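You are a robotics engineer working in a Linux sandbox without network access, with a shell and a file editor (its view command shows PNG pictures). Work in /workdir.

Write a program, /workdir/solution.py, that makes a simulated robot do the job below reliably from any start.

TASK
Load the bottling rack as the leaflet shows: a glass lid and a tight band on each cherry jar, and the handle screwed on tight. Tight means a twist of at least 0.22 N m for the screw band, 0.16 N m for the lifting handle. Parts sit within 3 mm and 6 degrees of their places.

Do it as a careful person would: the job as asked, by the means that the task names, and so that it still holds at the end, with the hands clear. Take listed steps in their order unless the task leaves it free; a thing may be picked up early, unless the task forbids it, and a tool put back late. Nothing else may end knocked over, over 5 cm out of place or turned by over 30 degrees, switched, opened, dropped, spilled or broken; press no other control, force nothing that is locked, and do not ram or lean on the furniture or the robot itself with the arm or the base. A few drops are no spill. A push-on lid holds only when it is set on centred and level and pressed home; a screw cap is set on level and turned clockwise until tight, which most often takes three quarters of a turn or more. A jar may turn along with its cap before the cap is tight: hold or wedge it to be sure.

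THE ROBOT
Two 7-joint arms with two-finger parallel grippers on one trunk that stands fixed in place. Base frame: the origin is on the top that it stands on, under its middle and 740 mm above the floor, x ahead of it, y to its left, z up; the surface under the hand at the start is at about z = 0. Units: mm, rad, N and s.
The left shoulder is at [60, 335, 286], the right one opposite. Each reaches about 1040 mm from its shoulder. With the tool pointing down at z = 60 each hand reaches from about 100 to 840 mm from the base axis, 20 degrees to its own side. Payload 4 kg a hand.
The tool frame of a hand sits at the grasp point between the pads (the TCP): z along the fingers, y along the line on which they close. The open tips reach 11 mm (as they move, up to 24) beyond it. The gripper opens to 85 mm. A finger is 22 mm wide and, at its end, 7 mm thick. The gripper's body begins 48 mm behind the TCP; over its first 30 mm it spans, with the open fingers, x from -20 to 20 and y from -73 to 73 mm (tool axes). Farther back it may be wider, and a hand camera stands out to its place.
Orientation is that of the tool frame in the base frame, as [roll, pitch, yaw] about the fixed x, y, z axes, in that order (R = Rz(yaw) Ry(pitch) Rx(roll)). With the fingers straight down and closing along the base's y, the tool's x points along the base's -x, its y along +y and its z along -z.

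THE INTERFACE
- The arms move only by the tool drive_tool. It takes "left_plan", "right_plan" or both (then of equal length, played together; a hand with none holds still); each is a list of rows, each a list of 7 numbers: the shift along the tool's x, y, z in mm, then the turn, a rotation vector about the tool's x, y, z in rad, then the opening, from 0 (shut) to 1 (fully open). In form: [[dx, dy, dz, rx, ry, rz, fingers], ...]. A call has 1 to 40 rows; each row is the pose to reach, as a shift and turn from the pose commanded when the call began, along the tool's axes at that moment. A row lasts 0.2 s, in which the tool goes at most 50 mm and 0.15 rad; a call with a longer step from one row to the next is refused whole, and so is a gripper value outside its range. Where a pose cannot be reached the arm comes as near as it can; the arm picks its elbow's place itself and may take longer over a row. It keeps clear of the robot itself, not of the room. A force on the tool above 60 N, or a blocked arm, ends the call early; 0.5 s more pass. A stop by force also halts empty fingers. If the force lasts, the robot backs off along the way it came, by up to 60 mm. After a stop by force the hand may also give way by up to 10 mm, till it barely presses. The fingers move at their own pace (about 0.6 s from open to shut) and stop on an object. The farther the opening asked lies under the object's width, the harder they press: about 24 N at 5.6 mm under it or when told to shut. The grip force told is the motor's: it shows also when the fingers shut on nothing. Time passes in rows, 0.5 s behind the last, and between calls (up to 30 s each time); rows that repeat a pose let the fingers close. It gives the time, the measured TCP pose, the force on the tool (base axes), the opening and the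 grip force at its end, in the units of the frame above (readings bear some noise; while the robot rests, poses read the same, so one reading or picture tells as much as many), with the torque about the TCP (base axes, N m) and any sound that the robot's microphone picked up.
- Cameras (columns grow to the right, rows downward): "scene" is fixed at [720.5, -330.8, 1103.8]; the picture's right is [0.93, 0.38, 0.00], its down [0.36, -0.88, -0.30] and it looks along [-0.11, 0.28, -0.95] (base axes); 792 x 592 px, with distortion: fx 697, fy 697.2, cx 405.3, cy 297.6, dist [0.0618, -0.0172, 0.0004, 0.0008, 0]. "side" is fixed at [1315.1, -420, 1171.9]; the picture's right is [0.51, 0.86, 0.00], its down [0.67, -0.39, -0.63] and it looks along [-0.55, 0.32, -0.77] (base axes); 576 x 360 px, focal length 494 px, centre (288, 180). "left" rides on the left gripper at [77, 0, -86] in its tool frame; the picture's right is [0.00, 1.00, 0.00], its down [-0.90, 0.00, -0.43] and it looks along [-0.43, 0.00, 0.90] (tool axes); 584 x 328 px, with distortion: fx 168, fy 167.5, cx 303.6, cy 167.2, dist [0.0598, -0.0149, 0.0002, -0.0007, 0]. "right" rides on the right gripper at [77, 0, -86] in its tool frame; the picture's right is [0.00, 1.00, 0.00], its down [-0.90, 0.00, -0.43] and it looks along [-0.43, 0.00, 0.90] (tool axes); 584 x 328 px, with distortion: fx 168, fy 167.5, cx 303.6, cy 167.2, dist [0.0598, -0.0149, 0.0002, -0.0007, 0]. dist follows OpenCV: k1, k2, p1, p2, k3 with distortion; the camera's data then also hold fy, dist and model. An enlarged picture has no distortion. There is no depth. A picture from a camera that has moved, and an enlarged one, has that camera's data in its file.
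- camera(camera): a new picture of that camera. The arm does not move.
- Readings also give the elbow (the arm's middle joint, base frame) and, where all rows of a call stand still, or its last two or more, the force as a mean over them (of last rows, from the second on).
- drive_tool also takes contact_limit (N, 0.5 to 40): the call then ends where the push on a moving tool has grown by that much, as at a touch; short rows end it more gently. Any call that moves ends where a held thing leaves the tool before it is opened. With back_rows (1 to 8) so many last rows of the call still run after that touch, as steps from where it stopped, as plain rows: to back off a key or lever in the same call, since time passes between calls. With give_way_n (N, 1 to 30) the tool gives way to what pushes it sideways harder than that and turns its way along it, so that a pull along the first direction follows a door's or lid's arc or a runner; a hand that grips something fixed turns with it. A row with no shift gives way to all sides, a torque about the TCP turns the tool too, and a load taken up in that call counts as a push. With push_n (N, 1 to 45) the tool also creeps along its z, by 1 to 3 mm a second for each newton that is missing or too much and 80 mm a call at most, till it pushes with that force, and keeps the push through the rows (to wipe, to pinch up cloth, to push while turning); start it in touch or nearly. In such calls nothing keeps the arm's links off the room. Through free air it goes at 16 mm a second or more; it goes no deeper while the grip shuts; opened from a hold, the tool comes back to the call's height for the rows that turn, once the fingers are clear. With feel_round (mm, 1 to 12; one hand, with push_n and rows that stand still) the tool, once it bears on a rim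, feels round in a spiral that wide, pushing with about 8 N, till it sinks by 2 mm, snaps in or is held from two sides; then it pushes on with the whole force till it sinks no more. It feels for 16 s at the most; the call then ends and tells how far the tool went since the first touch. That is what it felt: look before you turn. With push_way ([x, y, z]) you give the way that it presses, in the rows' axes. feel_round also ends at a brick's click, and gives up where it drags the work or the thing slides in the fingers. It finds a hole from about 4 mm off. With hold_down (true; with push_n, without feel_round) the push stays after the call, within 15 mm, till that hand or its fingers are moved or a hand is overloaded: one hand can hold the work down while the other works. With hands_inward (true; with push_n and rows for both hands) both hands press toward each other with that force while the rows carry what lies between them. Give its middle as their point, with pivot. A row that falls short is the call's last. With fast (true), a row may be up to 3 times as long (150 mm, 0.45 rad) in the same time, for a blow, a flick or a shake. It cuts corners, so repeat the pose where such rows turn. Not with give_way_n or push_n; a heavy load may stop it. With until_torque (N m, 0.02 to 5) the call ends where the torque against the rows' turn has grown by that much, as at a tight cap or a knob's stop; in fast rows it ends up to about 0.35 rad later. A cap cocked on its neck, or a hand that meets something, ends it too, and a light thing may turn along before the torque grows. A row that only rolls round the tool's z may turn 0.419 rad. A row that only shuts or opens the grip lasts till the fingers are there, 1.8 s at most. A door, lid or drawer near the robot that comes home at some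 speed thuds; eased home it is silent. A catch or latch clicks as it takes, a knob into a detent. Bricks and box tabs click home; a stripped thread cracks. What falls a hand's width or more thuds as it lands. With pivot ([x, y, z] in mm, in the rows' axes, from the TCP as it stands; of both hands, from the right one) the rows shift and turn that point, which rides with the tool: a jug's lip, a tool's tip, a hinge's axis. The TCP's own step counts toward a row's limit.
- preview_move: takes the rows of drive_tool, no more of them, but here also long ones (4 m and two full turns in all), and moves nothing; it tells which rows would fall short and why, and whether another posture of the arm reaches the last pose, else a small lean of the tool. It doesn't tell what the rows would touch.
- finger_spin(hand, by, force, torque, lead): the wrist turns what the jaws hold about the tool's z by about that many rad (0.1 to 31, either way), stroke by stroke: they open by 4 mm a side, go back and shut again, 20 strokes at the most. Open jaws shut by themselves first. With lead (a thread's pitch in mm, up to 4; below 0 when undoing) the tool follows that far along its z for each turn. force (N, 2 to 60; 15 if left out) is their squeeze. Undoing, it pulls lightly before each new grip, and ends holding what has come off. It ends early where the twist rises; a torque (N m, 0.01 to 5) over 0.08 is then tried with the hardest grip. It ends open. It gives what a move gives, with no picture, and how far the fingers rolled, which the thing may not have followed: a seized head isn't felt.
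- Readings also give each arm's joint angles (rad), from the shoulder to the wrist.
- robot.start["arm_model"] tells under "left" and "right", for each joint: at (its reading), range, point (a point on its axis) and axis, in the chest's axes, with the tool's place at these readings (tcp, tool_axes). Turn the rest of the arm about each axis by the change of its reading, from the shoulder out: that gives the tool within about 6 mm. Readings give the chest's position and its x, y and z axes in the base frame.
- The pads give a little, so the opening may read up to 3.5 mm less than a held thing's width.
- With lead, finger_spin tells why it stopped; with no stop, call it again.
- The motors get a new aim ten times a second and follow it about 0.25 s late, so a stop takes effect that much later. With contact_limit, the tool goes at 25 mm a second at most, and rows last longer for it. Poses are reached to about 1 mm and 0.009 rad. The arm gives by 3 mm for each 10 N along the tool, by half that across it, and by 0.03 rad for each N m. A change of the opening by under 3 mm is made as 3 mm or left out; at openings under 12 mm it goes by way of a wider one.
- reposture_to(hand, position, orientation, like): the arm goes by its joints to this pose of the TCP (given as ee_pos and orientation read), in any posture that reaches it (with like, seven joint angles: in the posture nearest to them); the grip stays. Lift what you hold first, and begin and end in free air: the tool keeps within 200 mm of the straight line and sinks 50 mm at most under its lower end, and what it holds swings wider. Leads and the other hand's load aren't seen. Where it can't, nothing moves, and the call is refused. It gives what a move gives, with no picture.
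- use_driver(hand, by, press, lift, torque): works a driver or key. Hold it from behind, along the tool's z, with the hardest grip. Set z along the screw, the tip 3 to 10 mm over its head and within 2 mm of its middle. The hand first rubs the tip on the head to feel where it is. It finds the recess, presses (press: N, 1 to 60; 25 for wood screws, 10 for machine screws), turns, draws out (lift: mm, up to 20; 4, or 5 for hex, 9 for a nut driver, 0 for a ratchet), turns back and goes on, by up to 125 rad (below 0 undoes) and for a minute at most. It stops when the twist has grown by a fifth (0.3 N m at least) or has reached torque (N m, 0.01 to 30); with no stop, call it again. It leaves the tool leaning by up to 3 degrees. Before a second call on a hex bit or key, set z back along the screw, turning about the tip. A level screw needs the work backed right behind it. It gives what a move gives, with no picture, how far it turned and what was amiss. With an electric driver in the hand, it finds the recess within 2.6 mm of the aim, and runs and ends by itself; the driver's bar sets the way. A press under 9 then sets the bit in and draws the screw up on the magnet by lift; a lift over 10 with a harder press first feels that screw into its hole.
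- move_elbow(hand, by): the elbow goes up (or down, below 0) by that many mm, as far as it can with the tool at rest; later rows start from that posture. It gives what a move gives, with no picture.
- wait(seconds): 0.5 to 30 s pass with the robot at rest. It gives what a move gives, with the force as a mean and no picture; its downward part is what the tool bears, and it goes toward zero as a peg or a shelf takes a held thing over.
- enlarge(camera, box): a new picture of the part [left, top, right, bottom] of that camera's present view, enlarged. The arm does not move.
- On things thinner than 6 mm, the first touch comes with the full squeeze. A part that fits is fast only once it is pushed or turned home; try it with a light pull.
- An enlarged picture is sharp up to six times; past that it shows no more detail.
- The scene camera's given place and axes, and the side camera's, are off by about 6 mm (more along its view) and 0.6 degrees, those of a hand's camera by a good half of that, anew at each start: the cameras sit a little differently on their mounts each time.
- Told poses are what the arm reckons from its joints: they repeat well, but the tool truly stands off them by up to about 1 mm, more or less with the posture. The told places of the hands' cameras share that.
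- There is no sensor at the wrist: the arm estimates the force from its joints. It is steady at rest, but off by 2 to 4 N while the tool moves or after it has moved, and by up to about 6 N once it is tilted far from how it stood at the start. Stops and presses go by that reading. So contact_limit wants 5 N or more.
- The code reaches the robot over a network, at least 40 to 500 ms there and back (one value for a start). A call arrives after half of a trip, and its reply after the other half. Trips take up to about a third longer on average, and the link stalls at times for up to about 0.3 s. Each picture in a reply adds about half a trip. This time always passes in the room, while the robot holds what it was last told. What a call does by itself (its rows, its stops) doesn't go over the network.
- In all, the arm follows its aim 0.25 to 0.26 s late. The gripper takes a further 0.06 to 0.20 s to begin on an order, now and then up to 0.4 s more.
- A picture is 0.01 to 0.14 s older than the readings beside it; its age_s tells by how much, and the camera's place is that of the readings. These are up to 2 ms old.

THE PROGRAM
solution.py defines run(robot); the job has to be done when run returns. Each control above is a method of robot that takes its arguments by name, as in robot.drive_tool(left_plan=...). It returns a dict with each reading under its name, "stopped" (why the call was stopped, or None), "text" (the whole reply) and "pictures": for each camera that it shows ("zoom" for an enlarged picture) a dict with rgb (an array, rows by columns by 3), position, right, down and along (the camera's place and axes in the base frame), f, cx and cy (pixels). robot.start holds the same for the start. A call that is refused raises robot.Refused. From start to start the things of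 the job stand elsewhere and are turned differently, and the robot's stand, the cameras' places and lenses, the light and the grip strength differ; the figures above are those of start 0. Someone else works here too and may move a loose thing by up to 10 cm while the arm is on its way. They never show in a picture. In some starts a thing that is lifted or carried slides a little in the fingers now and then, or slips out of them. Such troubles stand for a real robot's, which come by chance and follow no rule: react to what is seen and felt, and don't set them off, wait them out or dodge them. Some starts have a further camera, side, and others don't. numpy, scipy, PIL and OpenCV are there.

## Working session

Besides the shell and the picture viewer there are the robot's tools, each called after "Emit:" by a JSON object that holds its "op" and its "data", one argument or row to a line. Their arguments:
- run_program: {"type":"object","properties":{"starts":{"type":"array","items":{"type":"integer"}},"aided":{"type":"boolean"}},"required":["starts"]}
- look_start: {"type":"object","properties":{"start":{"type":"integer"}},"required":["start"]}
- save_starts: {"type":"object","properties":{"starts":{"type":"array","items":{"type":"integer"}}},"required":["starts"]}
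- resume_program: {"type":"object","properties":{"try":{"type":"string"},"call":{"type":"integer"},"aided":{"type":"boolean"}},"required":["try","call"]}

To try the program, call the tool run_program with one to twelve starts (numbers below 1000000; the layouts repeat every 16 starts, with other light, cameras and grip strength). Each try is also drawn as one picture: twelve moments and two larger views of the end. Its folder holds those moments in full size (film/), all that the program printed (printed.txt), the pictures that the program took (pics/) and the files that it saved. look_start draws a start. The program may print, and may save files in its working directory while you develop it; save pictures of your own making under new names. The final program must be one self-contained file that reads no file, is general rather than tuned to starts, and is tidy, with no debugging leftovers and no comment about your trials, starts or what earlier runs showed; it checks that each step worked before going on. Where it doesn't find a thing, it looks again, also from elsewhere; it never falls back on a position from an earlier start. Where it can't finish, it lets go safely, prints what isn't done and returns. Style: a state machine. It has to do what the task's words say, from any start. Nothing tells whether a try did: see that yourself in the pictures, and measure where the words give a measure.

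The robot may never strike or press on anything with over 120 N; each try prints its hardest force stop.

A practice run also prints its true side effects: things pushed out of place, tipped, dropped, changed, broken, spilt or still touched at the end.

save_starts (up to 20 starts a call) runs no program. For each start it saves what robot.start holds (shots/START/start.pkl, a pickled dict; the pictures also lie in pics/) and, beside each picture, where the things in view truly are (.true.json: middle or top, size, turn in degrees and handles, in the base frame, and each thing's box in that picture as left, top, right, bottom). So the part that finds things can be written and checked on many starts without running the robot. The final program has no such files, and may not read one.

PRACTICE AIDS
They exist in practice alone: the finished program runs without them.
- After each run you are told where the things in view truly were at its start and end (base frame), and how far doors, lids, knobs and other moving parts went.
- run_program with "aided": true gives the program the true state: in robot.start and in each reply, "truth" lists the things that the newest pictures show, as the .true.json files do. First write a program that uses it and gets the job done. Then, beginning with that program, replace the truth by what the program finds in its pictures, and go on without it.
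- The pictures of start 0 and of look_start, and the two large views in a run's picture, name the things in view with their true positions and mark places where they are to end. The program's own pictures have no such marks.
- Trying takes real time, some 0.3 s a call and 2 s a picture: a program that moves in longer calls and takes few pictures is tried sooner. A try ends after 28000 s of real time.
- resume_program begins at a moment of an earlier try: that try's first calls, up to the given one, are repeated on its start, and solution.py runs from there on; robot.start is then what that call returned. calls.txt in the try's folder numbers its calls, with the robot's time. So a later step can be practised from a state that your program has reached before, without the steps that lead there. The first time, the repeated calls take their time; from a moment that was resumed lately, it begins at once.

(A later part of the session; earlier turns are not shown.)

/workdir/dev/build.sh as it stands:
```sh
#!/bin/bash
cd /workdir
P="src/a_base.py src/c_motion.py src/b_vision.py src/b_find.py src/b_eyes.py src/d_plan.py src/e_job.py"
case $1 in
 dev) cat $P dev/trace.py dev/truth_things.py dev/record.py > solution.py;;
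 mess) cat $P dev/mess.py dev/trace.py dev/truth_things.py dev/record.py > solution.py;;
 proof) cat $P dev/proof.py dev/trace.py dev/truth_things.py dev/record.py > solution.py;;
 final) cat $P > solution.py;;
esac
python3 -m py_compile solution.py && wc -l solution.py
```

```bash
cd /workdir; dev/build.sh final; cmp solution.py dev/final_v2.py && echo same; wc -l src/*.py; cat src/e_job.py
```

```text
2619 solution.py
same
   273 src/a_base.py
   284 src/b_eyes.py
   384 src/b_find.py
   516 src/b_vision.py
   342 src/c_motion.py
   353 src/d_plan.py
   467 src/e_job.py
  2619 total


# ------------------------------------------------------------------------------- the job

class State(Enum):
    SURVEY = auto()
    SEARCH = auto()
    CHOOSE = auto()
    APPROACH = auto()
    GRASP = auto()
    CARRY = auto()
    SET_ASIDE = auto()
    SET_IN = auto()
    SCREW = auto()
    RETAKE = auto()
    TIGHTEN = auto()
    LET_GO = auto()
    RECOVER = auto()
    FINISH = auto()


class Job:
    """The state machine: each state is a method that gives the next state."""
    LIMITS = {"steps": 450, "setbacks": 24, "dead ends": 3, "wide searches": 6, "retakes": 3}

    def __init__(self, robot):
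        self.link = Link(robot)
        self.arms = [Arm(self.link, side) for side in ("right", "left")]
        self.world = World()
        self.planner = Planner(self.world, self.arms)
        self.eyes = Eyes(self.link, self.arms, self.world)
        self.plan = None
        self.at_work = False    # the hand is down at a thing
        self.holding = False    # and carries it
        self.in_doubt = False   # things may have moved since the last survey
        self.count = Counter()

    def run(self):
        state = State.SURVEY
        while state is not State.FINISH:
            try:
                state = getattr(self, state.name.lower())()
            except (Setback, ValueError, cv2.error) as setback:
                print(f"{state.name.lower()}: {setback}")
                self.count["setbacks"] += 1
                state = State.RECOVER
            self.count["steps"] += 1
            if any(self.count[name] > limit for name, limit in self.LIMITS.items()):
                state = State.FINISH
        self.finish()

    # Moves of an empty hand.

    def go(self, arm, goal, opening=None):
        """Take the empty hand to a pose."""
        path, _ = self.planner.travel(arm, arm.joints, goal, self.planner.terrain())
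        if path is None:
            raise Setback(f"the {arm.side} arm has no way to its next pose")
        arm.move(path, opening=opening)

    def park(self, arm):
        """Take an empty hand aside and bring its arm into the rest posture."""
        if arm.resting:
            return
        pose, terrain = arm.pose, self.planner.terrain()
        inward = arm.shoulder[:2] + (pose[:2, 3] - arm.shoulder[:2]) * 400 / norm(
            pose[:2, 3] - arm.shoulder[:2])
        for goal in (arm.rest, upright((*inward, arm.rest[2, 3]), heading(pose)) @ FLIP):
            path, _ = self.planner.travel(arm, arm.joints, goal, terrain)
            if path and arm.can_follow(path):
                arm.move(path, opening=FULL_OPENING)
                break
        else:
            arm.move([shift(z=max(0, arm.rest[2, 3] - pose[2, 3])) @ pose])
        arm.come_to_rest()

    def take_turn(self, arm):
        """Clear the table for one arm."""
        for other in self.arms:
            if other is not arm or arm.cramped:
                self.park(other)

    def views(self, arm, point, stations, hindrance=lambda tool: 0):
        """Take the hand in turn to those stations round a point that it can reach.

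        A station is a heading from the arm's own, a height and a level offset in tool axes."""
        bearing = np.arctan2(*(point[:2] - arm.shoulder[:2])[::-1])
        for angle, height, *offset in stations:
            station = upright((*point[:2], height), bearing + angle) @ FLIP @ shift(*offset)
            path = self.planner.way_to_view(arm, station, hindrance)
            if path:
                arm.move(path, opening=FULL_OPENING)
                yield

    def scans(self):
        """Wide pictures from the hands: first from where they rest, then from over the table."""
        self.count["wide searches"] += 1
        for arm in self.arms:
            if arm.resting:
                yield self.eyes.scan(arm)
        for arm, distance in itertools.product(self.arms, (300, 600)):
            self.take_turn(arm)
            for _ in self.views(arm, np.array([distance, arm.shoulder[1] / 3, 0]), [(0, 330)]):
                yield self.eyes.scan(arm)

    def calibrate(self, arm):
        """Find how the hand's camera sits, from views of the rack all round."""
        stations = (-1.9, 130, -25, 35), (0, 230, -25), (0, 120, -25), (1.9, 130, -25, -35)
        self.eyes.calibrate(arm, self.views(arm, self.world.rack.pose[:3, 3], stations))

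    def examine(self, kind, point):
        """Look closely for a part near a point, with the arm that gets there best."""
        height = max(point[2], Terrain(self.world.fitted()).height(point, 30)) + kind.height + 45
        over = shift(*point[:2], height) @ FLIP
        stations = (-1.1, height), (1.1, height), (0, height), (0, height + 40, 0, 70)
        efforts = {arm: arm.resting + min(arm.strain(shift(*offset) @ over) + norm(offset) / 30
                                          for offset in grid(80, 40)) for arm in self.arms}
        for arm in sorted(self.arms, key=efforts.get):
            if efforts[arm] < np.inf:
                self.take_turn(arm)
                if not self.eyes.cameras[arm].calibrated:
                    self.calibrate(arm)
                views = self.views(arm, point, stations, self.eyes.hindrance(arm, point))
                if self.eyes.examine(arm, kind, point, views):
                    return

    # Moves of the working hand.

    def grips(self):
        """Whether the fingers stand as wide as they should on the thing."""
        plan, width = self.plan, self.plan.arm.width
        return width > 4 and abs(width - plan.width + 0.5) < (9 if plan.place is None else 3.5)

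    def check_hold(self):
        if not self.grips():
            raise Setback(f"the {self.plan.kind.name} is not in the fingers as it was taken")

    def close_in(self):
        """Feel forward to the grasp and shut the fingers."""
        plan, arm = self.plan, self.plan.arm
        for _ in range(2):
            left = arm.feel_to(plan.grasp, 9)
            if left < 2:
                arm.grip(0)
                return self.check_hold()
        raise Setback(f"the fingers met something {left:.0f} mm before the grasp")

    def lower(self, beyond):
        """Lower the held thing till it bears; gives how high it then stands over its goal."""
        plan = self.plan
        for limit in (8, 8, 12):
            proud = plan.arm.feel_to(shift(z=-beyond) @ plan.release, limit) - beyond
            if proud < 2:
                break
        return proud

    def aim(self):
        """Look how the part sits in the hand and where its seat is, and hover over that."""
        plan, arm, kind = self.plan, self.plan.arm, self.plan.kind
        for _ in range(3):
            hold = self.eyes.look_in_hand(arm, kind, plan.hold)
            if hold is None:
                raise Setback(f"the {kind.name} doesn't sit in the fingers as it should")
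            held = Thing(kind, arm.pose @ inv(hold))
            plan.hold = hold
            plan.goal = turned_like(kind, self.eyes.look_at_seat(arm, held, plan.place), held.pose)
            error = inv(arm.pose) @ plan.hover
            arm.move([plan.hover], step=15)
            self.check_hold()
            if norm(error[:3, 3]) < 5 and tilt(error) < 0.06:
                return

    def regrip(self, depth):
        """Open, roll back as far as the wrist goes and take the part again, so far down."""
        plan, arm, kind = self.plan, self.plan.arm, self.plan.kind
        arm.grip(FULL_OPENING if kind is HANDLE else plan.width + PLAY)
        centred = plan.goal @ shift(z=-depth) @ plain_hold(kind, heading(inv(plan.goal) @ arm.pose))
        arm.move([centred])
        back = arm.room_to_roll(-1)
        if kind is HANDLE:
            back -= back % np.pi
        if back:
            arm.roll(-back)
        arm.move([centred @ turn(z=-back)])
        arm.grip(0)
        self.check_hold()

    def twist_band(self):
        """Turn a band on with the wrist's own strokes; gives whether it came tight."""
        arm = self.plan.arm
        for _ in range(3):
            reply = self.link.call("finger_spin", hand=arm.side, by=5.0, force=30, torque=0.33,
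                                   lead=1.5)
            arm.opening = min(arm.width / FULL_OPENING, 1.0)
            if "rose to the torque" in (reply["stopped"] or ""):
                return True
        return False

    def twist_handle(self):
        """Turn the handle on slowly up to its stop; gives whether it came tight.

        The twist shows in the wrist's torque and in the fingers, which the bar pries apart."""
        arm = self.plan.arm
        idle, width = arm.twist, arm.width
        for _ in range(20):
            self.check_hold()
            if arm.room_to_roll(1) < 1.2:
                self.regrip(HANDLE.seat - HANDLE.home)
                idle, width = arm.twist, arm.width
            stroke = min(arm.room_to_roll(1) - 0.3, 2)
            loaded = arm.width > width + 0.15
            if loaded or arm.roll(stroke, HANDLE.pitch, rate=0.07, until_torque=0.4)[1]:
                for _ in range(8):
                    arm.roll(0.03)
                    pried = arm.width - width
                    if pried > 1 or pried > 0.15 and arm.twist > max(idle + 0.5, 0.45):
                        return True
        return False

    def free_hand(self):
        """Lower what the working hand holds till it bears, open and draw back."""
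        plan, holding, self.holding = self.plan, self.holding, False
        if not self.at_work:
            return
        arm = plan.arm
        if holding and arm.width > 4:
            arm.feel_to(shift(z=-130) @ arm.pose, 8)
        if arm.width < plan.width + PLAY - 2:
            arm.grip(plan.width + PLAY)
        self.at_work = False
        arm.move([plan.drawn_back(arm.pose)], step=25)

    # The states.

    def survey(self):
        """With both arms aside, find everything on the table."""
        for arm in self.arms:
            if self.world.rack is None and arm.pose[2, 3] < arm.rest[2, 3] - 40:
                arm.move([shift(z=arm.rest[2, 3] - arm.pose[2, 3]) @ arm.pose])
            self.park(arm)
        self.eyes.survey()
        self.in_doubt = False
        return State.CHOOSE if self.eyes.sees_all else State.SEARCH

    def search(self):
        """Look with the hands for what lacks; a part counts once it is seen from close by."""
        eyes, world = self.eyes, self.world
        scans, pictures = self.scans(), [eyes.overview]
        while not (eyes.rack_seen and world.leaflet) and (picture := next(scans, None)):
            pictures.append(picture)
        if not eyes.rack_seen:
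            self.count["dead ends"] += 1
            raise Setback("the rack is not in sight")
        for picture in itertools.chain(pictures, scans):
            for kind in filter(world.missing, PARTS):
                for point in eyes.clues(picture, kind):
                    if world.missing(kind):
                        self.examine(kind, point)
            if not world.lacks_parts:
                break
        eyes.end_search()
        return State.CHOOSE

    def choose(self):
        """Plan the next move that the leaflet asks for."""
        world, planner, kind = self.world, self.planner, self.world.next_kind()
        self.plan = None
        if self.in_doubt:
            return State.SURVEY
        if world.slack is not None:
            return State.RETAKE
        if kind is None:
            return State.FINISH
        for arm in self.arms:
            if arm.cramped:
                self.park(arm)
        if not any(world.stacks) and not world.is_flat(world.rack.pose):
            self.plan = planner.staging(world.rack)
        for thing in planner.candidates(kind):
            self.plan = self.plan or planner.fitting(thing) or planner.staging(thing)
        if self.plan:
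            return State.APPROACH
        if not all(arm.resting for arm in self.arms):
            for arm in self.arms:
                self.park(arm)
            return State.CHOOSE
        self.count["dead ends"] += 1
        for thing in planner.candidates(kind):
            self.eyes.lose(thing)
        raise Setback(f"no {kind.name} is in sight and in reach")

    def approach(self):
        """Go before the thing and look where exactly it is."""
        plan, arm, planner = self.plan, self.plan.arm, self.planner
        if not planner.has_the_table(arm):
            self.take_turn(arm)
            return State.CHOOSE
        if not self.eyes.cameras[arm].calibrated:
            self.calibrate(arm)
            return State.CHOOSE
        self.go(arm, plan.drawn_back(plan.grasp), opening=plan.width + PLAY)
        planned, was_flat = plan.grasp, tilt(plan.thing.pose) <= FLAT
        self.eyes.look_at(arm, plan.thing, 16)
        change = inv(planned) @ plan.grasp
        if (norm(change[:3, 3]) > 20 or tilt(change) > 0.2
                or was_flat != (tilt(plan.thing.pose) <= FLAT)
                or planner.hand_cost(plan, plan.grasp, planner.terrain(plan.thing)) == np.inf):
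            return State.CHOOSE
        return State.GRASP

    def grasp(self):
        """Go close, look once more and take the thing."""
        plan, arm = self.plan, self.plan.arm
        self.at_work = True
        arm.move([plan.drawn_back(plan.grasp, 8)], step=25)
        planned = plan.grasp
        self.eyes.look_at(arm, plan.thing, 4)
        if tilt(inv(planned) @ plan.grasp) > 0.3:
            raise Setback(f"the {plan.kind.name} doesn't lie as it seemed to")
        self.close_in()
        self.holding = True
        return State.CARRY

    def carry(self):
        """Lift the thing and take it over its goal."""
        plan, arm = self.plan, self.plan.arm
        path = self.planner.carry(plan, arm.joints, self.planner.terrain(plan.thing))
        if path is None:
            raise Setback(f"there is no way to carry the {plan.kind.name}")
        for leg in (path[:1], path[1:]):
            arm.move(leg, step=30)
            self.check_hold()
        return State.SET_ASIDE if plan.place is None else State.SET_IN

    def set_aside(self):
        """Lower the thing on its free spot."""
        plan, arm, planner = self.plan, self.plan.arm, self.planner
        hold = None if plan.kind is RACK else self.eyes.look_in_hand(arm, plan.kind, plan.hold)
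        if hold is not None:
            seen = replace(plan, hold=hold)
            if planner.hand_cost(seen, seen.release, planner.terrain(plan.thing)) < np.inf:
                plan.hold = hold
                arm.move([plan.arrival], step=15)
        self.lower(4 + plan.kind.sag)
        return State.LET_GO

    def set_in(self):
        """Lower the part into its seat, and make sure by feel that it went in."""
        plan, arm, kind = self.plan, self.plan.arm, self.plan.kind
        for _ in range(3):
            self.aim()
            proud = self.lower(5)
            self.check_hold()
            if -3.5 < proud < 2.5:
                self.holding = False
                self.world.loose.remove(plan.thing)
                self.world.put(kind, plan.place)
                return State.SCREW if kind.pitch else State.LET_GO
            print(f"the {kind.name} stands {proud:+.0f} mm from its seat")
            arm.move([plan.hover], step=15)
        raise Setback(f"the {kind.name} doesn't go into its seat")

    def screw(self):
        """Turn a band or the handle clockwise down its thread, stroke by stroke."""
        plan, arm, kind = self.plan, self.plan.arm, self.plan.kind
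        hold = inv(plan.goal) @ arm.pose
        arm.move([plan.goal @ shift(z=-kind.pitch * angle / TAU) @ turn(z=-angle) @ hold
                  for angle in np.linspace(0, FIRST_TURN, 8)[1:]])
        turned, free_run = FIRST_TURN, (kind.seat - kind.home) / kind.pitch * TAU - 0.7
        while turned < free_run:
            self.regrip(kind.pitch * turned / TAU)
            stroke = min(arm.room_to_roll(1), free_run - turned + 0.01)
            if stroke < 0.01:
                raise Setback("the wrist has no room to turn")
            turned += arm.roll(stroke, kind.pitch)[0]
        return State.TIGHTEN

    def retake(self):
        """Take hold again of a band or the handle that has not come tight."""
        world, place = self.world, self.world.slack
        kind = world.stacks[place][-1]
        thing = Thing(kind, world.seat(place, (kind.seat + kind.home) / 2))
        self.count["retakes"] += 1
        for _ in range(2):
            plan = self.plan = self.planner.retaking(thing, place)
            if plan is None:
                raise Setback(f"the {kind.name} can't be reached again")
            self.take_turn(plan.arm)
            self.go(plan.arm, plan.drawn_back(plan.grasp), opening=plan.width + PLAY)
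            seen = self.eyes.seated(plan.arm, kind, place, play=10)
            if seen is None:
                self.eyes.lose_top(place)
                raise Setback(f"the {kind.name} is not on its thread")
            thing.pose = thing.pose @ turn(z=heading(turned_like(kind, seen, thing.pose))
                                           - heading(thing.pose))
        plan.goal, self.at_work = world.seat(place, kind.seat), True
        plan.arm.move([plan.drawn_back(plan.grasp, 8)], step=25)
        self.close_in()
        return State.TIGHTEN

    def tighten(self):
        """Turn on till the twist has risen well over what counts as tight."""
        kind = self.plan.kind
        if not (self.twist_band() if kind is BAND else self.twist_handle()):
            raise Setback(f"the {kind.name} doesn't come tight")
        self.world.slack = None
        return State.LET_GO

    def let_go(self):
        """Open, draw back and look whether the thing stands as it should."""
        plan, arm, kind = self.plan, self.plan.arm, self.plan.kind
        pose = plan.thing.pose = arm.pose @ inv(plan.hold)
        self.holding = False
        self.free_hand()
        if plan.place is None:
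            if tilt(plan.goal) < ON_ITS_SIDE - 0.1:
                point = middle(kind, pose)
                plan.thing.pose = upright((*point[:2], self.world.ground(point)), heading(pose))
            self.eyes.look_at(arm, plan.thing, 24)
            if kind is RACK:
                self.calibrate(arm)
        elif self.eyes.seated(arm, kind, plan.place) is None:
            if not kind.pitch:
                self.eyes.lose_top(plan.place)
                raise Setback(f"the {kind.name} doesn't sit in its place")
            print(f"the {kind.name} at place {plan.place + 1} is tight, but may sit askew")
        return State.CHOOSE

    def recover(self):
        """Take back what is held, free the hand and look at everything anew."""
        plan, self.in_doubt = self.plan, True
        if plan is None:
            return State.SURVEY
        if self.holding:
            plan.arm.grip(0)
        if self.holding and plan.arm.width > 4 and plan.place is not None:
            if not self.grips():
                plan.hold = shift(z=plan.kind.sag) @ plan.hold
            plan.goal, plan.place = plan.thing.pose, None
            return State.CARRY
        self.planner.failed.append(plan.grasp)
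        if self.holding:
            point = middle(plan.kind, plan.arm.pose @ inv(plan.hold))
            level = self.planner.terrain(plan.thing).height(point, 0)
            plan.thing.pose = upright((*point[:2], level), heading(plan.thing.pose))
        self.eyes.lose(plan.thing)
        self.free_hand()
        self.plan = None
        return State.SURVEY

    def finish(self):
        """Leave the hands empty and clear, and tell how far the job got."""
        for step in (self.free_hand, *(partial(self.park, arm) for arm in self.arms)):
            try:
                step()
            except Setback as setback:
                print(f"finish: {setback}")
        fitted = Counter(kind for stack in self.world.stacks for kind in stack)
        lacking = [f"{kind.count - fitted[kind]} x {kind.name} not fitted" for kind in PARTS
                   if fitted[kind] < kind.count]
        if self.world.slack is not None:
            lacking.append(f"the {self.world.stacks[self.world.slack][-1].name} is not tight")
        print("Not done: " + "; ".join(lacking) if lacking else "The rack is loaded.")


def run(robot):
    Job(robot).run()
```

```bash
cd /workdir; cat runs/032_start582/printed.txt | tail -40; sed -n 295,350p runs/032_start582/calls.txt
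```

```text
tighten: the band doesn't come tight
tighten: the band doesn't come tight
tighten: the band doesn't come tight
tighten: the band doesn't come tight
Not done: 1 x band not fitted; 1 x handle not fitted; the band is not tight
295 524.4 s enlarge
296 526.4 s drive_tool
297 528.4 s drive_tool
298 529.5 s drive_tool
299 534.5 s drive_tool
300 534.7 s enlarge
301 535.0 s enlarge
302 536.3 s drive_tool
303 536.5 s enlarge
304 536.9 s enlarge
305 538.1 s drive_tool
306 540.4 s drive_tool
307 542.6 s drive_tool
308 544.1 s drive_tool
309 545.1 s drive_tool
310 548.8 s drive_tool
311 549.9 s drive_tool
312 551.8 s drive_tool
313 557.2 s drive_tool
314 558.9 s drive_tool
315 560.0 s drive_tool
316 565.3 s drive_tool
317 566.4 s drive_tool
318 568.3 s drive_tool
319 570.7 s drive_tool
320 592.3 s finger_spin
321 614.0 s finger_spin
322 645.3 s finger_spin
323 646.7 s drive_tool
324 646.9 s preview_move
325 652.7 s drive_tool
326 654.4 s drive_tool
327 654.5 s enlarge
328 654.7 s enlarge
329 654.9 s enlarge
330 655.1 s enlarge
331 655.4 s enlarge
332 655.6 s enlarge
333 655.8 s enlarge
334 656.1 s enlarge
335 656.3 s enlarge
336 672.6 s preview_move
337 677.6 s drive_tool
338 677.8 s enlarge
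339 678.1 s preview_move
340 680.0 s drive_tool
341 680.1 s enlarge
342 681.5 s drive_tool
343 683.3 s drive_tool
344 684.7 s drive_tool
345 706.3 s finger_spin
346 737.0 s finger_spin
347 768.3 s finger_spin
348 769.8 s drive_tool
349 769.9 s preview_move
350 775.0 s drive_tool
```

```bash
cd /workdir; cat src/a_base.py; cat src/c_motion.py
```

```text
"""Loads the bottling rack: four jars, a glass lid and a tight band on each, then the handle.

Lengths are in mm and angles in rad. A pose is a 4 x 4 matrix in the base frame. The frame of
a thing sits in the middle of its foot, with z up along its axis.
"""
import itertools
from collections import Counter
from copy import copy
from dataclasses import dataclass, field, replace
from enum import Enum, auto
from functools import cached_property, lru_cache, partial

import cv2
import numpy as np
from numpy.linalg import inv, norm
from scipy.spatial import ConvexHull
from scipy.spatial.transform import Rotation


class Setback(Exception):
    """A step did not go as planned."""


# ------------------------------------------------------------------------------- poses

TAU = 2 * np.pi
UP = np.array([0.0, 0.0, 1.0])
FLIP = np.diag([1.0, -1.0, -1.0, 1.0])


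def shift(x=0.0, y=0.0, z=0.0):
    pose = np.eye(4)
    pose[:3, 3] = x, y, z
    return pose


def turn(x=0.0, y=0.0, z=0.0):
    """The pose of a rotation vector."""
    pose = np.eye(4)
    pose[:3, :3] = cv2.Rodrigues(np.array([x, y, z], float))[0]
    return pose


def rotation_vector(pose):
    return cv2.Rodrigues(np.ascontiguousarray(pose[:3, :3]))[0].ravel()


def carried(pose, points):
    """Points of the pose's frame, in the outer frame."""
    return np.asarray(points, float) @ pose[:3, :3].T + pose[:3, 3]


def wrapped(angle, period=TAU):
    return (angle + period / 2) % period - period / 2


def lean(pose):
    """The rotation vector that tips the vertical into the line of the pose's z axis."""
    x, y, z = pose[:3, 2] * (1 if pose[2, 2] >= 0 else -1)
    side = np.hypot(x, y)
    return np.array([-y, x, 0.0]) * (np.arctan2(side, z) / side if side > 1e-9 else 1.0)


def tilt(pose):
    """The angle between the pose's z axis and the outer frame's."""
    return np.arccos(np.clip(pose[2, 2], -1, 1))


def heading(pose):
    """The compass direction of the pose's x axis, with its lean taken out."""
    x, y, _ = turn(*-lean(pose))[:3, :3] @ pose[:3, 0]
    return np.arctan2(y, x)


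def upright(position, angle=0.0):
    return shift(*position) @ turn(z=angle)


def apart(a, b):
    """The level distance of two poses."""
    return norm(a[:2, 3] - b[:2, 3])


def ring(radius, z, count=16, start=0.0):
    angles = start + np.arange(count) * TAU / count
    return np.c_[radius * np.cos(angles), radius * np.sin(angles), np.full(count, float(z))]


def corners(x, y, z):
    return np.array(list(itertools.product(x, y, z)), float)


def spread(items, cost, count, alike):
    """The cheapest items, no two of them alike."""
    chosen = []
    for item in sorted(items, key=cost):
        if len(chosen) < count and not any(alike(item, other) for other in chosen):
            chosen.append(item)
    return chosen


# ------------------------------------------------------------------------------- things

@dataclass(frozen=True)
class Kind:
    name: str
    radius: float      # of the footprint
    height: float
    width: float       # between the pads
    sides: int         # the number of headings from which it is grasped
    entry: float = 0   # height of its foot over the rack's foot where it first meets its seat,
    seat: float = 0    # where it is set on,
    home: float = 0    # and where it ends
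    pitch: float = 0   # of its thread
    sag: float = 0     # how far it may slide down between the pads and still be held

    @property
    def round(self):
        return self.sides > 6

    @property
    def count(self):
        return len(POCKETS) if self in LAYERS else 1


JAR = Kind("jar", 29, 72, 50, 6, entry=24, seat=7, home=7, sag=26)
LID = Kind("lid", 21.5, 14, 43, 24, entry=79, seat=73, home=73)
BAND = Kind("band", 26, 21, 52, 24, entry=87, seat=76, home=68, pitch=5.0, sag=4)
HANDLE = Kind("handle", 34, 120, 18, 2, entry=24, seat=17, home=12, pitch=1.25, sag=14)
RACK = Kind("rack", 106, 24, 8, 2)
BOARD = Kind("board", 398, 10, 0, 2)
LEAFLET = Kind("leaflet", 231, 265, 0, 1)

FLAT = np.radians(3.5)
TOPPLED = np.radians(40)
LAYERS = (JAR, LID, BAND)
PARTS = LAYERS + (HANDLE,)
POCKETS = ((43, 43), (-43, 43), (-43, -43), (43, -43))
STUD = len(POCKETS)
PLACES = POCKETS + ((0, 0),)
BOARD_HALF = np.array([370.0, 145.0])
RACK_FEET = corners((-70, 70), (-70, 70), (0,))
LEAFLET_HALF = np.array([210.0, 96.5])
LEAFLET_SLOPE = np.array([0.0, 153.0, LEAFLET.height])


@dataclass(eq=False)
class Thing:
    """A thing in a pose; its load are the things that ride on it, in its frame."""
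    kind: Kind
    pose: np.ndarray
    load: tuple = None

    def solids(self):
        """Convex point sets that enclose the thing."""
        return [carried(self.pose, points) for points in outline(self.kind)]


def middle(kind, pose):
    return carried(pose, (0, 0, kind.height / 2))


@lru_cache(None)
def outline(kind):
    if kind is HANDLE:
        return [corners((-34, 34), (-9, 9), (102, 120)), np.r_[ring(9, 0), ring(9, 102)]]
    if kind is BOARD:
        return [corners(*np.outer(BOARD_HALF, (-1, 1)), (0, kind.height))]
    if kind is LEAFLET:
        length, depth = LEAFLET_HALF + 5
        return [corners((-length, length), (share * LEAFLET_SLOPE[1] - depth, depth),
                        (0, kind.height * (share + 0.04))) for share in np.arange(0, 1, 0.04)]
    if kind is RACK:
        parts = [corners((-80, 80), (-80, 80), (0, 7)), ring(9, 12), ring(4, 24)]
        for x, y in POCKETS:
            rims = np.stack([ring(29.5, 23, 6), ring(33.5, 23, 6)], 1) + (x, y, 0)
            parts += [np.r_[rims[k - 1], rims[k]] for k in range(6)]
        return parts
    if kind is JAR:
        return [np.r_[ring(29, 0, 6), ring(29, 55, 6)], np.r_[ring(20, 55), ring(20, 72)]]
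    return [np.r_[ring(kind.radius, 0), ring(kind.radius, kind.height)]]


@dataclass
class World:
    """What is believed to be where."""
    board: Thing = None
    leaflet: Thing = None
    rack: Thing = None
    loose: list = field(default_factory=list)
    stacks: list = field(default_factory=lambda: [[] for _ in PLACES])
    slack: int = None   # the place of a band or handle that is set on but not yet tight

    def seat(self, place, height):
        return self.rack.pose @ shift(*PLACES[place], height)

    def load(self):
        """The things that are on the rack, where they belong in its frame."""
        return tuple(Thing(kind, shift(*PLACES[place], kind.home))
                     for place, stack in enumerate(self.stacks) for kind in stack)

    def fitted(self, but=None):
        """The things that are on the rack, but for those at one place."""
        return [Thing(kind, self.seat(place, kind.home))
                for place, stack in enumerate(self.stacks) if place != but for kind in stack]

    def fixtures(self):
        return [thing for thing in (self.board, self.leaflet, self.rack) if thing]

    def things(self):
        return self.fixtures() + self.loose + self.fitted()

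    def missing(self, kind):
        """How many parts of a kind are neither on the rack nor known to lie about."""
        known = [thing.kind for thing in self.loose + list(self.load())].count(kind)
        return max(kind.count - known, 0)

    @property
    def lacks_parts(self):
        return any(map(self.missing, PARTS))

    def has_room(self, kind, pose):
        """Whether a part in a pose would lie neither in a jar nor in another of its kind."""
        for other in self.loose + self.fitted():
            offset = carried(inv(other.pose), middle(kind, pose)) - UP * other.kind.height / 2
            if (other.kind is JAR and norm(offset[:2]) < 22 and -45 < offset[2] < 33
                    or other.kind is kind and norm(offset) < 0.85 * min(kind.height, kind.width)):
                return False
        return True

    def inside_board(self, points):
        """How far points lie inside the board's edge; below 0 outside."""
        return (BOARD_HALF - np.abs(carried(inv(self.board.pose), points)[..., :2])).min(axis=-1)

    def inside_rack(self, points):
        return 80 - np.abs(carried(inv(self.rack.pose), points)[..., :2]).max(axis=-1)

    def is_in_range(self, point):
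        """Whether a point lies near the board and ahead of the robot's trunk."""
        return self.inside_board(point) > -300 and point[0] > 50

    def ground(self, points, margin=0.0):
        """The height of the table or the board, taken as wider by a margin."""
        return BOARD.height * (self.inside_board(points) > -margin)

    def is_flat(self, rack):
        """Whether a rack in a pose has all its feet on the board, or lies wholly beside it."""
        margin = 0 if tilt(rack) < np.radians(2) else 15
        return (self.inside_board(carried(rack, RACK_FEET)).min() > margin
                or self.inside_board(carried(rack, RACK_FEET * 8 / 7)).max() < -margin)

    def settled(self, rack, leaning):
        """The pose of a rack, brought down on the ground."""
        feet = carried(rack, RACK_FEET)
        if leaning:
            return shift(z=(self.ground(feet) - feet[:, 2]).max()) @ rack
        return upright((*rack[:2, 3], self.ground(rack[:3, 3])), heading(rack))

    def places_for(self, kind):
        """The places of the rack that are ready for a kind of part."""
        if kind is HANDLE:
            return [] if self.stacks[STUD] else [STUD]
        return [place for place in range(STUD) if len(self.stacks[place]) == LAYERS.index(kind)]

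    def put(self, kind, place):
        """Note a part as set on at a place of the rack."""
        self.stacks[place].append(kind)
        if kind.pitch:
            self.slack = place

    def next_kind(self):
        """The kind of part that the leaflet asks for next."""
        return next((kind for kind in PARTS if self.places_for(kind)), None)


# ------------------------------------------------------------------------------- free space

FULL_OPENING = 85.0


def finger_reach(width):
    """How far the finger tips stand out beyond the TCP at an opening."""
    return np.sqrt(57.15 ** 2 - (width / 2 - 5.7) ** 2) - 32.75


def hand_boxes(width):
    """Fingers, links and camera as boxes (x range, y range, z range) in the tool frame."""
    half, tip = width / 2, finger_reach(width)
    span = max(67, half + 32.5)
    fingers = [((-11, 11), (half, half + 7.5), (tip - 38, tip)),
               ((-11, 11), (half, half + 13.5), (tip - 42, tip - 7)),
               ((-14, 14), (half, half + 29), (tip - 60, tip - 40))]
    return fingers + [(x, (-y[1], -y[0]), z) for x, y, z in fingers] + [
        ((-20, 20), (-span, span), (-95, -40)), ((-56, -30), (-18, 18), (-123, -80)),
        ((62, 100), (-14, 14), (-120, -80)), ((38, 82), (-46, 46), (-190, -130))]


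@lru_cache(None)
def hand_cloud(width):
    """Points on the hand's surface in the tool frame, densest at the finger tips."""
    clouds = [ring(39 if z > -150 else 48, z, 20) for z in range(-85, -360, -22)]
    for box in hand_boxes(width):
        spacing = 5 if box[2][1] > 0 else 12 if box[2][0] > -130 else 30
        points = corners(*(np.linspace(a, b, int((b - a) / spacing) + 2) for a, b in box))
        clouds.append(points[(points[:, :, None] == np.array(box)).any(axis=(1, 2))])
    return np.concatenate(clouds)


@lru_cache(None)
def thing_cloud(kind):
    """Points on the outside of a thing, in its frame."""
    points = np.concatenate(outline(kind))
    if kind is RACK:
        edge = np.linspace(-80, 80, 17)
        points = np.r_[corners(edge, (-80, 80), (0,)), corners((-80, 80), edge, (0,))]
    return np.r_[points, ring(min(kind.radius, kind.width / 2), 0)]


class Terrain:
    """The height of whatever stands at each place of the table."""
    CELL = 2.0
    ORIGIN = np.array([-250.0, -850.0])
    SHAPE = (700, 850)
    TRUNK = ((0, 0, 55), (60, 330, 55), (60, -330, 55))

    def __init__(self, things):
        grid = np.zeros(self.SHAPE, np.float32)
        solids = [solid for thing in things for solid in thing.solids()]
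        solids += [ring(radius, 330) + (x, y, 0) for x, y, radius in self.TRUNK]
        for solid in sorted(solids, key=lambda points: points[:, 2].max()):
            cells = np.rint((solid[:, :2] - self.ORIGIN) / self.CELL).astype(np.int32)
            cv2.fillConvexPoly(grid, cv2.convexHull(cells[:, ::-1].copy()), solid[:, 2].max())
        self.grids = {0: grid}

    def gap(self, points, margin):
        """The least height of points (..., n, 3) over all that stands within the margin."""
        if margin not in self.grids:
            size = 2 * int(margin / self.CELL) + 1
            disc = cv2.getStructuringElement(cv2.MORPH_ELLIPSE, (size, size))
            self.grids[margin] = cv2.dilate(self.grids[0], disc)
        cells = np.rint((points[..., :2] - self.ORIGIN) / self.CELL).astype(int)
        cells = np.clip(cells, 0, np.array(self.SHAPE) - 1)
        return (points[..., 2] - self.grids[margin][cells[..., 0], cells[..., 1]]).min(axis=-1)

    def height(self, point, margin):
        """The height of the tallest thing within the margin of a point."""
        return point[2] - self.gap(point[None], margin)

    def crowding(self, cloud, poses):
        """A cost for how close the cloud comes to the things; infinite where it meets one."""
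        points = np.concatenate([carried(pose, cloud) for pose in poses])
        for margin, cost in ((14, 0.0), (8, 0.5), (4, 2.0), (0, 5.0)):
            if self.gap(points, margin) > 1:
                return cost
        return np.inf

    def routes(self, arm, cloud, start, goal, roll, gap, step, floor=0, shun=None):
        """Paths from start to goal over or round the things, the best first.

        The best ones are low and keep away from a pose to shun; the last lies farthest out."""
        a, b = start[:3, 3], goal[:3, 3]
        length = apart(start, goal)
        leans = lean(start), lean(goal)
        count = int(max(length / step, (abs(roll) + norm(leans[1] - leans[0])) / 0.13)) + 2
        shares = np.linspace(0, 1, 2 * count + 1)
        turns = np.array([turn(*(leans[0] + share * (leans[1] - leans[0])))
                          @ turn(z=heading(start) + share * roll) @ FLIP for share in shares])
        clouds = cloud @ turns[:, :3, :3].transpose(0, 2, 1)
        aside = np.cross(UP, b - a) / max(length, 1)
        ways = []
        for bow in (0, -40, 40, -80, 80, -140, 140):
            if abs(bow) > 0.8 * length:
                continue
            points = a + np.outer(shares, b - a) + np.outer(bow * np.sin(np.pi * shares), aside)
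            points[:, 2] = max(min(a[2], b[2]), floor)
            points[:, 2] += np.maximum(gap - self.gap(clouds + points[:, None], 14), 0)
            points[:, 2] = np.maximum(points[:, 2], arm.lowest(points, turns[:, :3, 2]))
            points[[0, -1], 2] = np.maximum(points[[0, -1], 2], (a[2], b[2]))
            run = np.r_[0, np.cumsum(norm(np.diff(points[:, :2], axis=0), axis=1))]
            away = np.maximum(np.abs(run - run[:, None]) - 15, 0)
            z = (points[:, 2] - away).max(axis=1)
            points[:, 2] = np.minimum(np.maximum.accumulate(z),
                                      np.maximum.accumulate(z[::-1])[::-1])
            strides = norm(np.diff(np.r_[[a], points, [b]], axis=0), axis=1)
            heights = np.r_[points[:, 2], b[2]] - min(a[2], b[2])
            near = 0 if shun is None else 105 - norm(points[:, :2] - shun[:2, 3], axis=1)
            risk = 12 * strides[:-1] * np.clip(near / 45, 0, 1.5) ** 2
            ways.append((strides @ (1 + heights / 40) + risk.sum(), points))
        best = [points for _, points in sorted(ways, key=lambda way: way[0])]
        outer = max(best, key=lambda points: norm((points[count] - arm.shoulder)[:2]))
        for points in [points for k, points in enumerate(best) if k < 3 or points is outer]:
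            turns[:, :3, 3] = points
            yield [turns[0].copy(), *turns[::2].copy(), goal]


def in_steps(start, path, step, swing=0.14):
    """The path with poses put in between, so that no stride is longer than asked."""
    poses = []
    for a, b in zip([start, *path], path):
        stride, spin = b[:3, 3] - a[:3, 3], rotation_vector(inv(a) @ b)
        count = int(max(norm(stride) / step, norm(spin) / swing)) + 1
        poses += [shift(*stride * k / count) @ a @ turn(*spin * k / count)
                  for k in range(1, count + 1)]
    return poses


def as_rows(start, poses, opening):
    """Rows for the tool drive; their rotation vectors run on smoothly past half a turn."""
    rows, last = [], np.zeros(3)
    for move in inv(start) @ np.array(poses):
        spin = rotation_vector(move)
        last = min(spin, spin * (1 - TAU / max(norm(spin), 1e-9)) if spin.any() else spin,
                   key=lambda option: norm(option - last))
        rows.append([float(value) for value in (*move[:3, 3], *last, opening)])
    return rows


# ------------------------------------------------------------------------------- arms

class Link:
    """Calls the robot and keeps its newest readings."""

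    def __init__(self, robot):
        self.robot = robot
        self.readings = dict(robot.start)

    def call(self, name, **arguments):
        try:
            reply = getattr(self.robot, name)(**arguments)
        except self.robot.Refused as refusal:
            raise Setback(f"{name} was refused: {refusal}") from refusal
        self.readings.update(reply)
        return reply


class Arm:
    """One arm with its hand: its kinematics and its basic moves."""
    REST = np.array([-0.6, 0.03, 0.0, 1.66, 0.0, 1.45, 0.0])
    WRIST = 309.5

    def __init__(self, link, side):
        self.link, self.side = link, side
        start = link.robot.start
        model = {key: np.array(value) for key, value in start["arm_model"][side].items()}
        self.chest = shift(*start["chest position"])
        self.chest[:3, :3] = np.array(start["chest axes"]).T
        self.tool = shift(*model["tcp"])
        self.tool[:3, :3] = model["tool_axes"].T
        self.zero, self.limits = model["at"], model["range"]
        self.axes, self.pivots = model["axis"], model["point"]
        self.cross = np.array([np.cross(np.eye(3), axis) for axis in self.axes])
        self.shoulder = carried(self.chest, self.pivots[1])
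        self.roll_sign = np.sign(self.axes[6] @ self.tool[:3, 2])
        self.rest = self.forward(self.REST)[0]
        self.resting = False
        self.opening = min(self.width / FULL_OPENING, 1.0)

    def reading(self, name):
        return np.array(self.link.readings[f"{self.side}_{name}"], float)

    @property
    def pose(self):
        pose = shift(*self.reading("ee_pos"))
        pose[:3, :3] = Rotation.from_euler("xyz", self.reading("orientation")).as_matrix()
        return pose

    @property
    def joints(self):
        return self.reading("joint angles")

    @property
    def width(self):
        return float(self.reading("grip_width"))

    @property
    def twist(self):
        """The torque against a clockwise turn of the tool, in N m."""
        return -self.reading("ft_torque") @ self.pose[:3, 2]

    @property
    def cramped(self):
        """Whether the elbow has swung far round or the wrist is near to flipping over."""
        joints = self.joints
        return not self.resting and (abs(joints[4]) > 1.3 or joints[5] < 0.35)

    def forward(self, joints):
        """The tool's pose, and each joint's axis and pivot."""
        angles = (joints - self.zero)[:, None, None]
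        links = np.tile(np.eye(4), (7, 1, 1))
        links[:, :3, :3] += np.sin(angles) * self.cross
        links[:, :3, :3] += (1 - np.cos(angles)) * (self.cross @ self.cross)
        links[:, :3, 3] = self.pivots - np.einsum("kij,kj->ki", links[:, :3, :3], self.pivots)
        frames = np.array(list(itertools.accumulate([self.chest, *links], np.matmul))[1:])
        axes = np.einsum("kij,kj->ki", frames[:, :3, :3], self.axes)
        pivots = np.einsum("kij,kj->ki", frames[:, :3, :3], self.pivots) + frames[:, :3, 3]
        return frames[-1] @ self.tool, axes, pivots

    def solids(self):
        """Convex point sets that enclose the arm with its hand."""
        pivots = self.forward(self.joints)[2]
        spine = [(*self.shoulder[:2], 0), *pivots[[1, 3, 5]], carried(self.pose, (0, 0, -30))]
        ball = np.r_[ring(72, 0, 8), ring(42, 58, 4), ring(42, -58, 4)]
        return [np.r_[ball + a, ball + b] for a, b in zip(spine, spine[1:])]

    def follow(self, joints, path):
        """The joint angles after a path, or None if it leads to a limit or a bad posture."""
        for goal in in_steps(self.forward(joints)[0], path, 50):
            before = joints
            for _ in range(8):
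                pose, axes, pivots = self.forward(joints)
                error = np.r_[(goal[:3, 3] - pose[:3, 3]) / 1000,
                              0.3 * rotation_vector(goal[:3, :3] @ pose[:3, :3].T)]
                if norm(error) < 1e-3:
                    break
                slope = np.r_[np.cross(axes, pose[:3, 3] - pivots).T / 1000, 0.3 * axes.T]
                joints = joints + slope.T @ np.linalg.solve(
                    slope @ slope.T + 1e-4 * np.eye(6), error)
            else:
                return None
            room = np.minimum(joints - self.limits[:, 0], self.limits[:, 1] - joints)
            if (room.min() < 0.1 or joints[1] < -0.3 or pivots[3, 2] < 330
                    or np.abs(joints - before).max() > 0.6):
                return None
        return joints

    def strain(self, *poses):
        """A cost for poses near the ends of the arm's reach; infinite beyond them."""
        spans = [norm(carried(pose, (0, 0, -self.WRIST)) - self.shoulder) for pose in poses]
        if max(spans) > 718 or min(spans) < 282:
            return np.inf
        return (max(0, max(spans) - 660) / 40) ** 2 + (max(0, 400 - min(spans)) / 60) ** 2

    def lowest(self, points, axes):
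        """The least heights of the TCP over points at which the wrist clears the shoulder."""
        level = norm((points - self.WRIST * axes - self.shoulder)[:, :2], axis=1)
        rise = np.sqrt(np.maximum(295 ** 2 - level ** 2, 0))
        return np.where(rise > 0, self.shoulder[2] + rise + self.WRIST * axes[:, 2], 0)

    def roll_between(self, joints, start, goal):
        """The change of heading from start to goal that keeps the last joint in its range."""
        bearings = [np.arctan2(*(pose[:2, 3] - self.shoulder[:2])[::-1]) for pose in (start, goal)]
        swing = wrapped(bearings[1] - bearings[0])
        wound = -self.roll_sign * joints[6]
        return wrapped(wound + heading(goal) - heading(start) - swing) - wound + swing

    def can_follow(self, path):
        """Whether the robot itself finds the whole path in reach."""
        poses = in_steps(self.pose, path, 60, 0.4)
        picks = np.unique(np.linspace(0, len(poses) - 1, 40).round().astype(int))
        rows = as_rows(self.pose, [poses[k] for k in picks], self.opening)
        reply = self.link.call("preview_move", **{f"{self.side}_plan": rows})
        return "fall short" not in reply["text"]

    def drive(self, rows, **options):
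        """Play rows; gives the reason if they were stopped."""
        self.resting = False
        return self.link.call("drive_tool", **{f"{self.side}_plan": rows}, **options)["stopped"]

    def move(self, path, step=45, opening=None):
        """Go along a path through free air."""
        if opening is not None:
            self.opening = min(opening / FULL_OPENING, 1.0)
        poses = in_steps(self.pose, path, step) + [path[-1]]
        while poses:
            rows = as_rows(self.pose, poses[:40], self.opening)
            rows = list(itertools.takewhile(lambda r: norm(r[3:6]) < 2.95, rows))
            stopped = self.drive(rows)
            if stopped:
                raise Setback(f"the {self.side} arm was stopped: {stopped}")
            if norm(self.pose[:3, 3] - poses[len(rows) - 1][:3, 3]) > 10:
                raise Setback(f"the {self.side} arm fell short")
            del poses[:len(rows)]

    def feel_to(self, goal, limit):
        """Go slowly toward a pose till a touch; gives the distance that is left."""
        poses = in_steps(self.pose, [goal], max(4, norm(goal[:3, 3] - self.pose[:3, 3]) / 35))
        stopped = self.drive(as_rows(self.pose, poses, self.opening), contact_limit=limit)
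        if stopped and "as much as was asked" not in stopped:
            raise Setback(f"the {self.side} arm was stopped: {stopped}")
        return norm(goal[:3, 3] - self.pose[:3, 3])

    def grip(self, width):
        """Open the fingers to a width, or shut them."""
        self.opening = min(width / FULL_OPENING, 1.0)
        self.drive([[0.0] * 6 + [self.opening]] * 2)

    def roll(self, angle, lead=0.0, rate=0.4, **options):
        """Roll about the tool's z, clockwise for a tool that points down, following a thread.

        Gives the angle that the tool rolled and the reason if it was stopped."""
        count = int(abs(angle) / rate) + 1
        before, joint = self.pose, self.joints[6]
        stopped = self.drive([[0.0, 0.0, float(part * lead / TAU), 0.0, 0.0, float(part),
                               self.opening] for part in np.linspace(0, angle, count + 1)[1:]],
                             **options)
        guess = (self.joints[6] - joint) * self.roll_sign * 1.2
        return guess + wrapped(heading(before) - heading(self.pose) - guess), stopped

    def room_to_roll(self, sense):
        """The angle that the tool can roll from here in the sense +1 or -1."""
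        joints, pose, angle = self.joints, self.pose, 0.0
        while angle < TAU:
            joints = self.follow(joints, [pose @ turn(z=sense * (angle + 0.2))])
            if joints is None or abs(joints[6]) > 2.8 and joints[6] * sense * self.roll_sign > 0:
                break
            angle += 0.2
        return angle

    def come_to_rest(self):
        """Go by the joints to the rest posture, unless the arm is near it; only from high up."""
        if np.abs(self.joints - self.REST).max() > 0.4 or apart(self.pose, self.rest) > 30:
            angles = Rotation.from_matrix(self.rest[:3, :3]).as_euler("xyz")
            self.link.call("reposture_to", hand=self.side, position=self.rest[:3, 3].tolist(),
                           orientation=angles.tolist(), like=self.REST.tolist())
        self.resting = True
```

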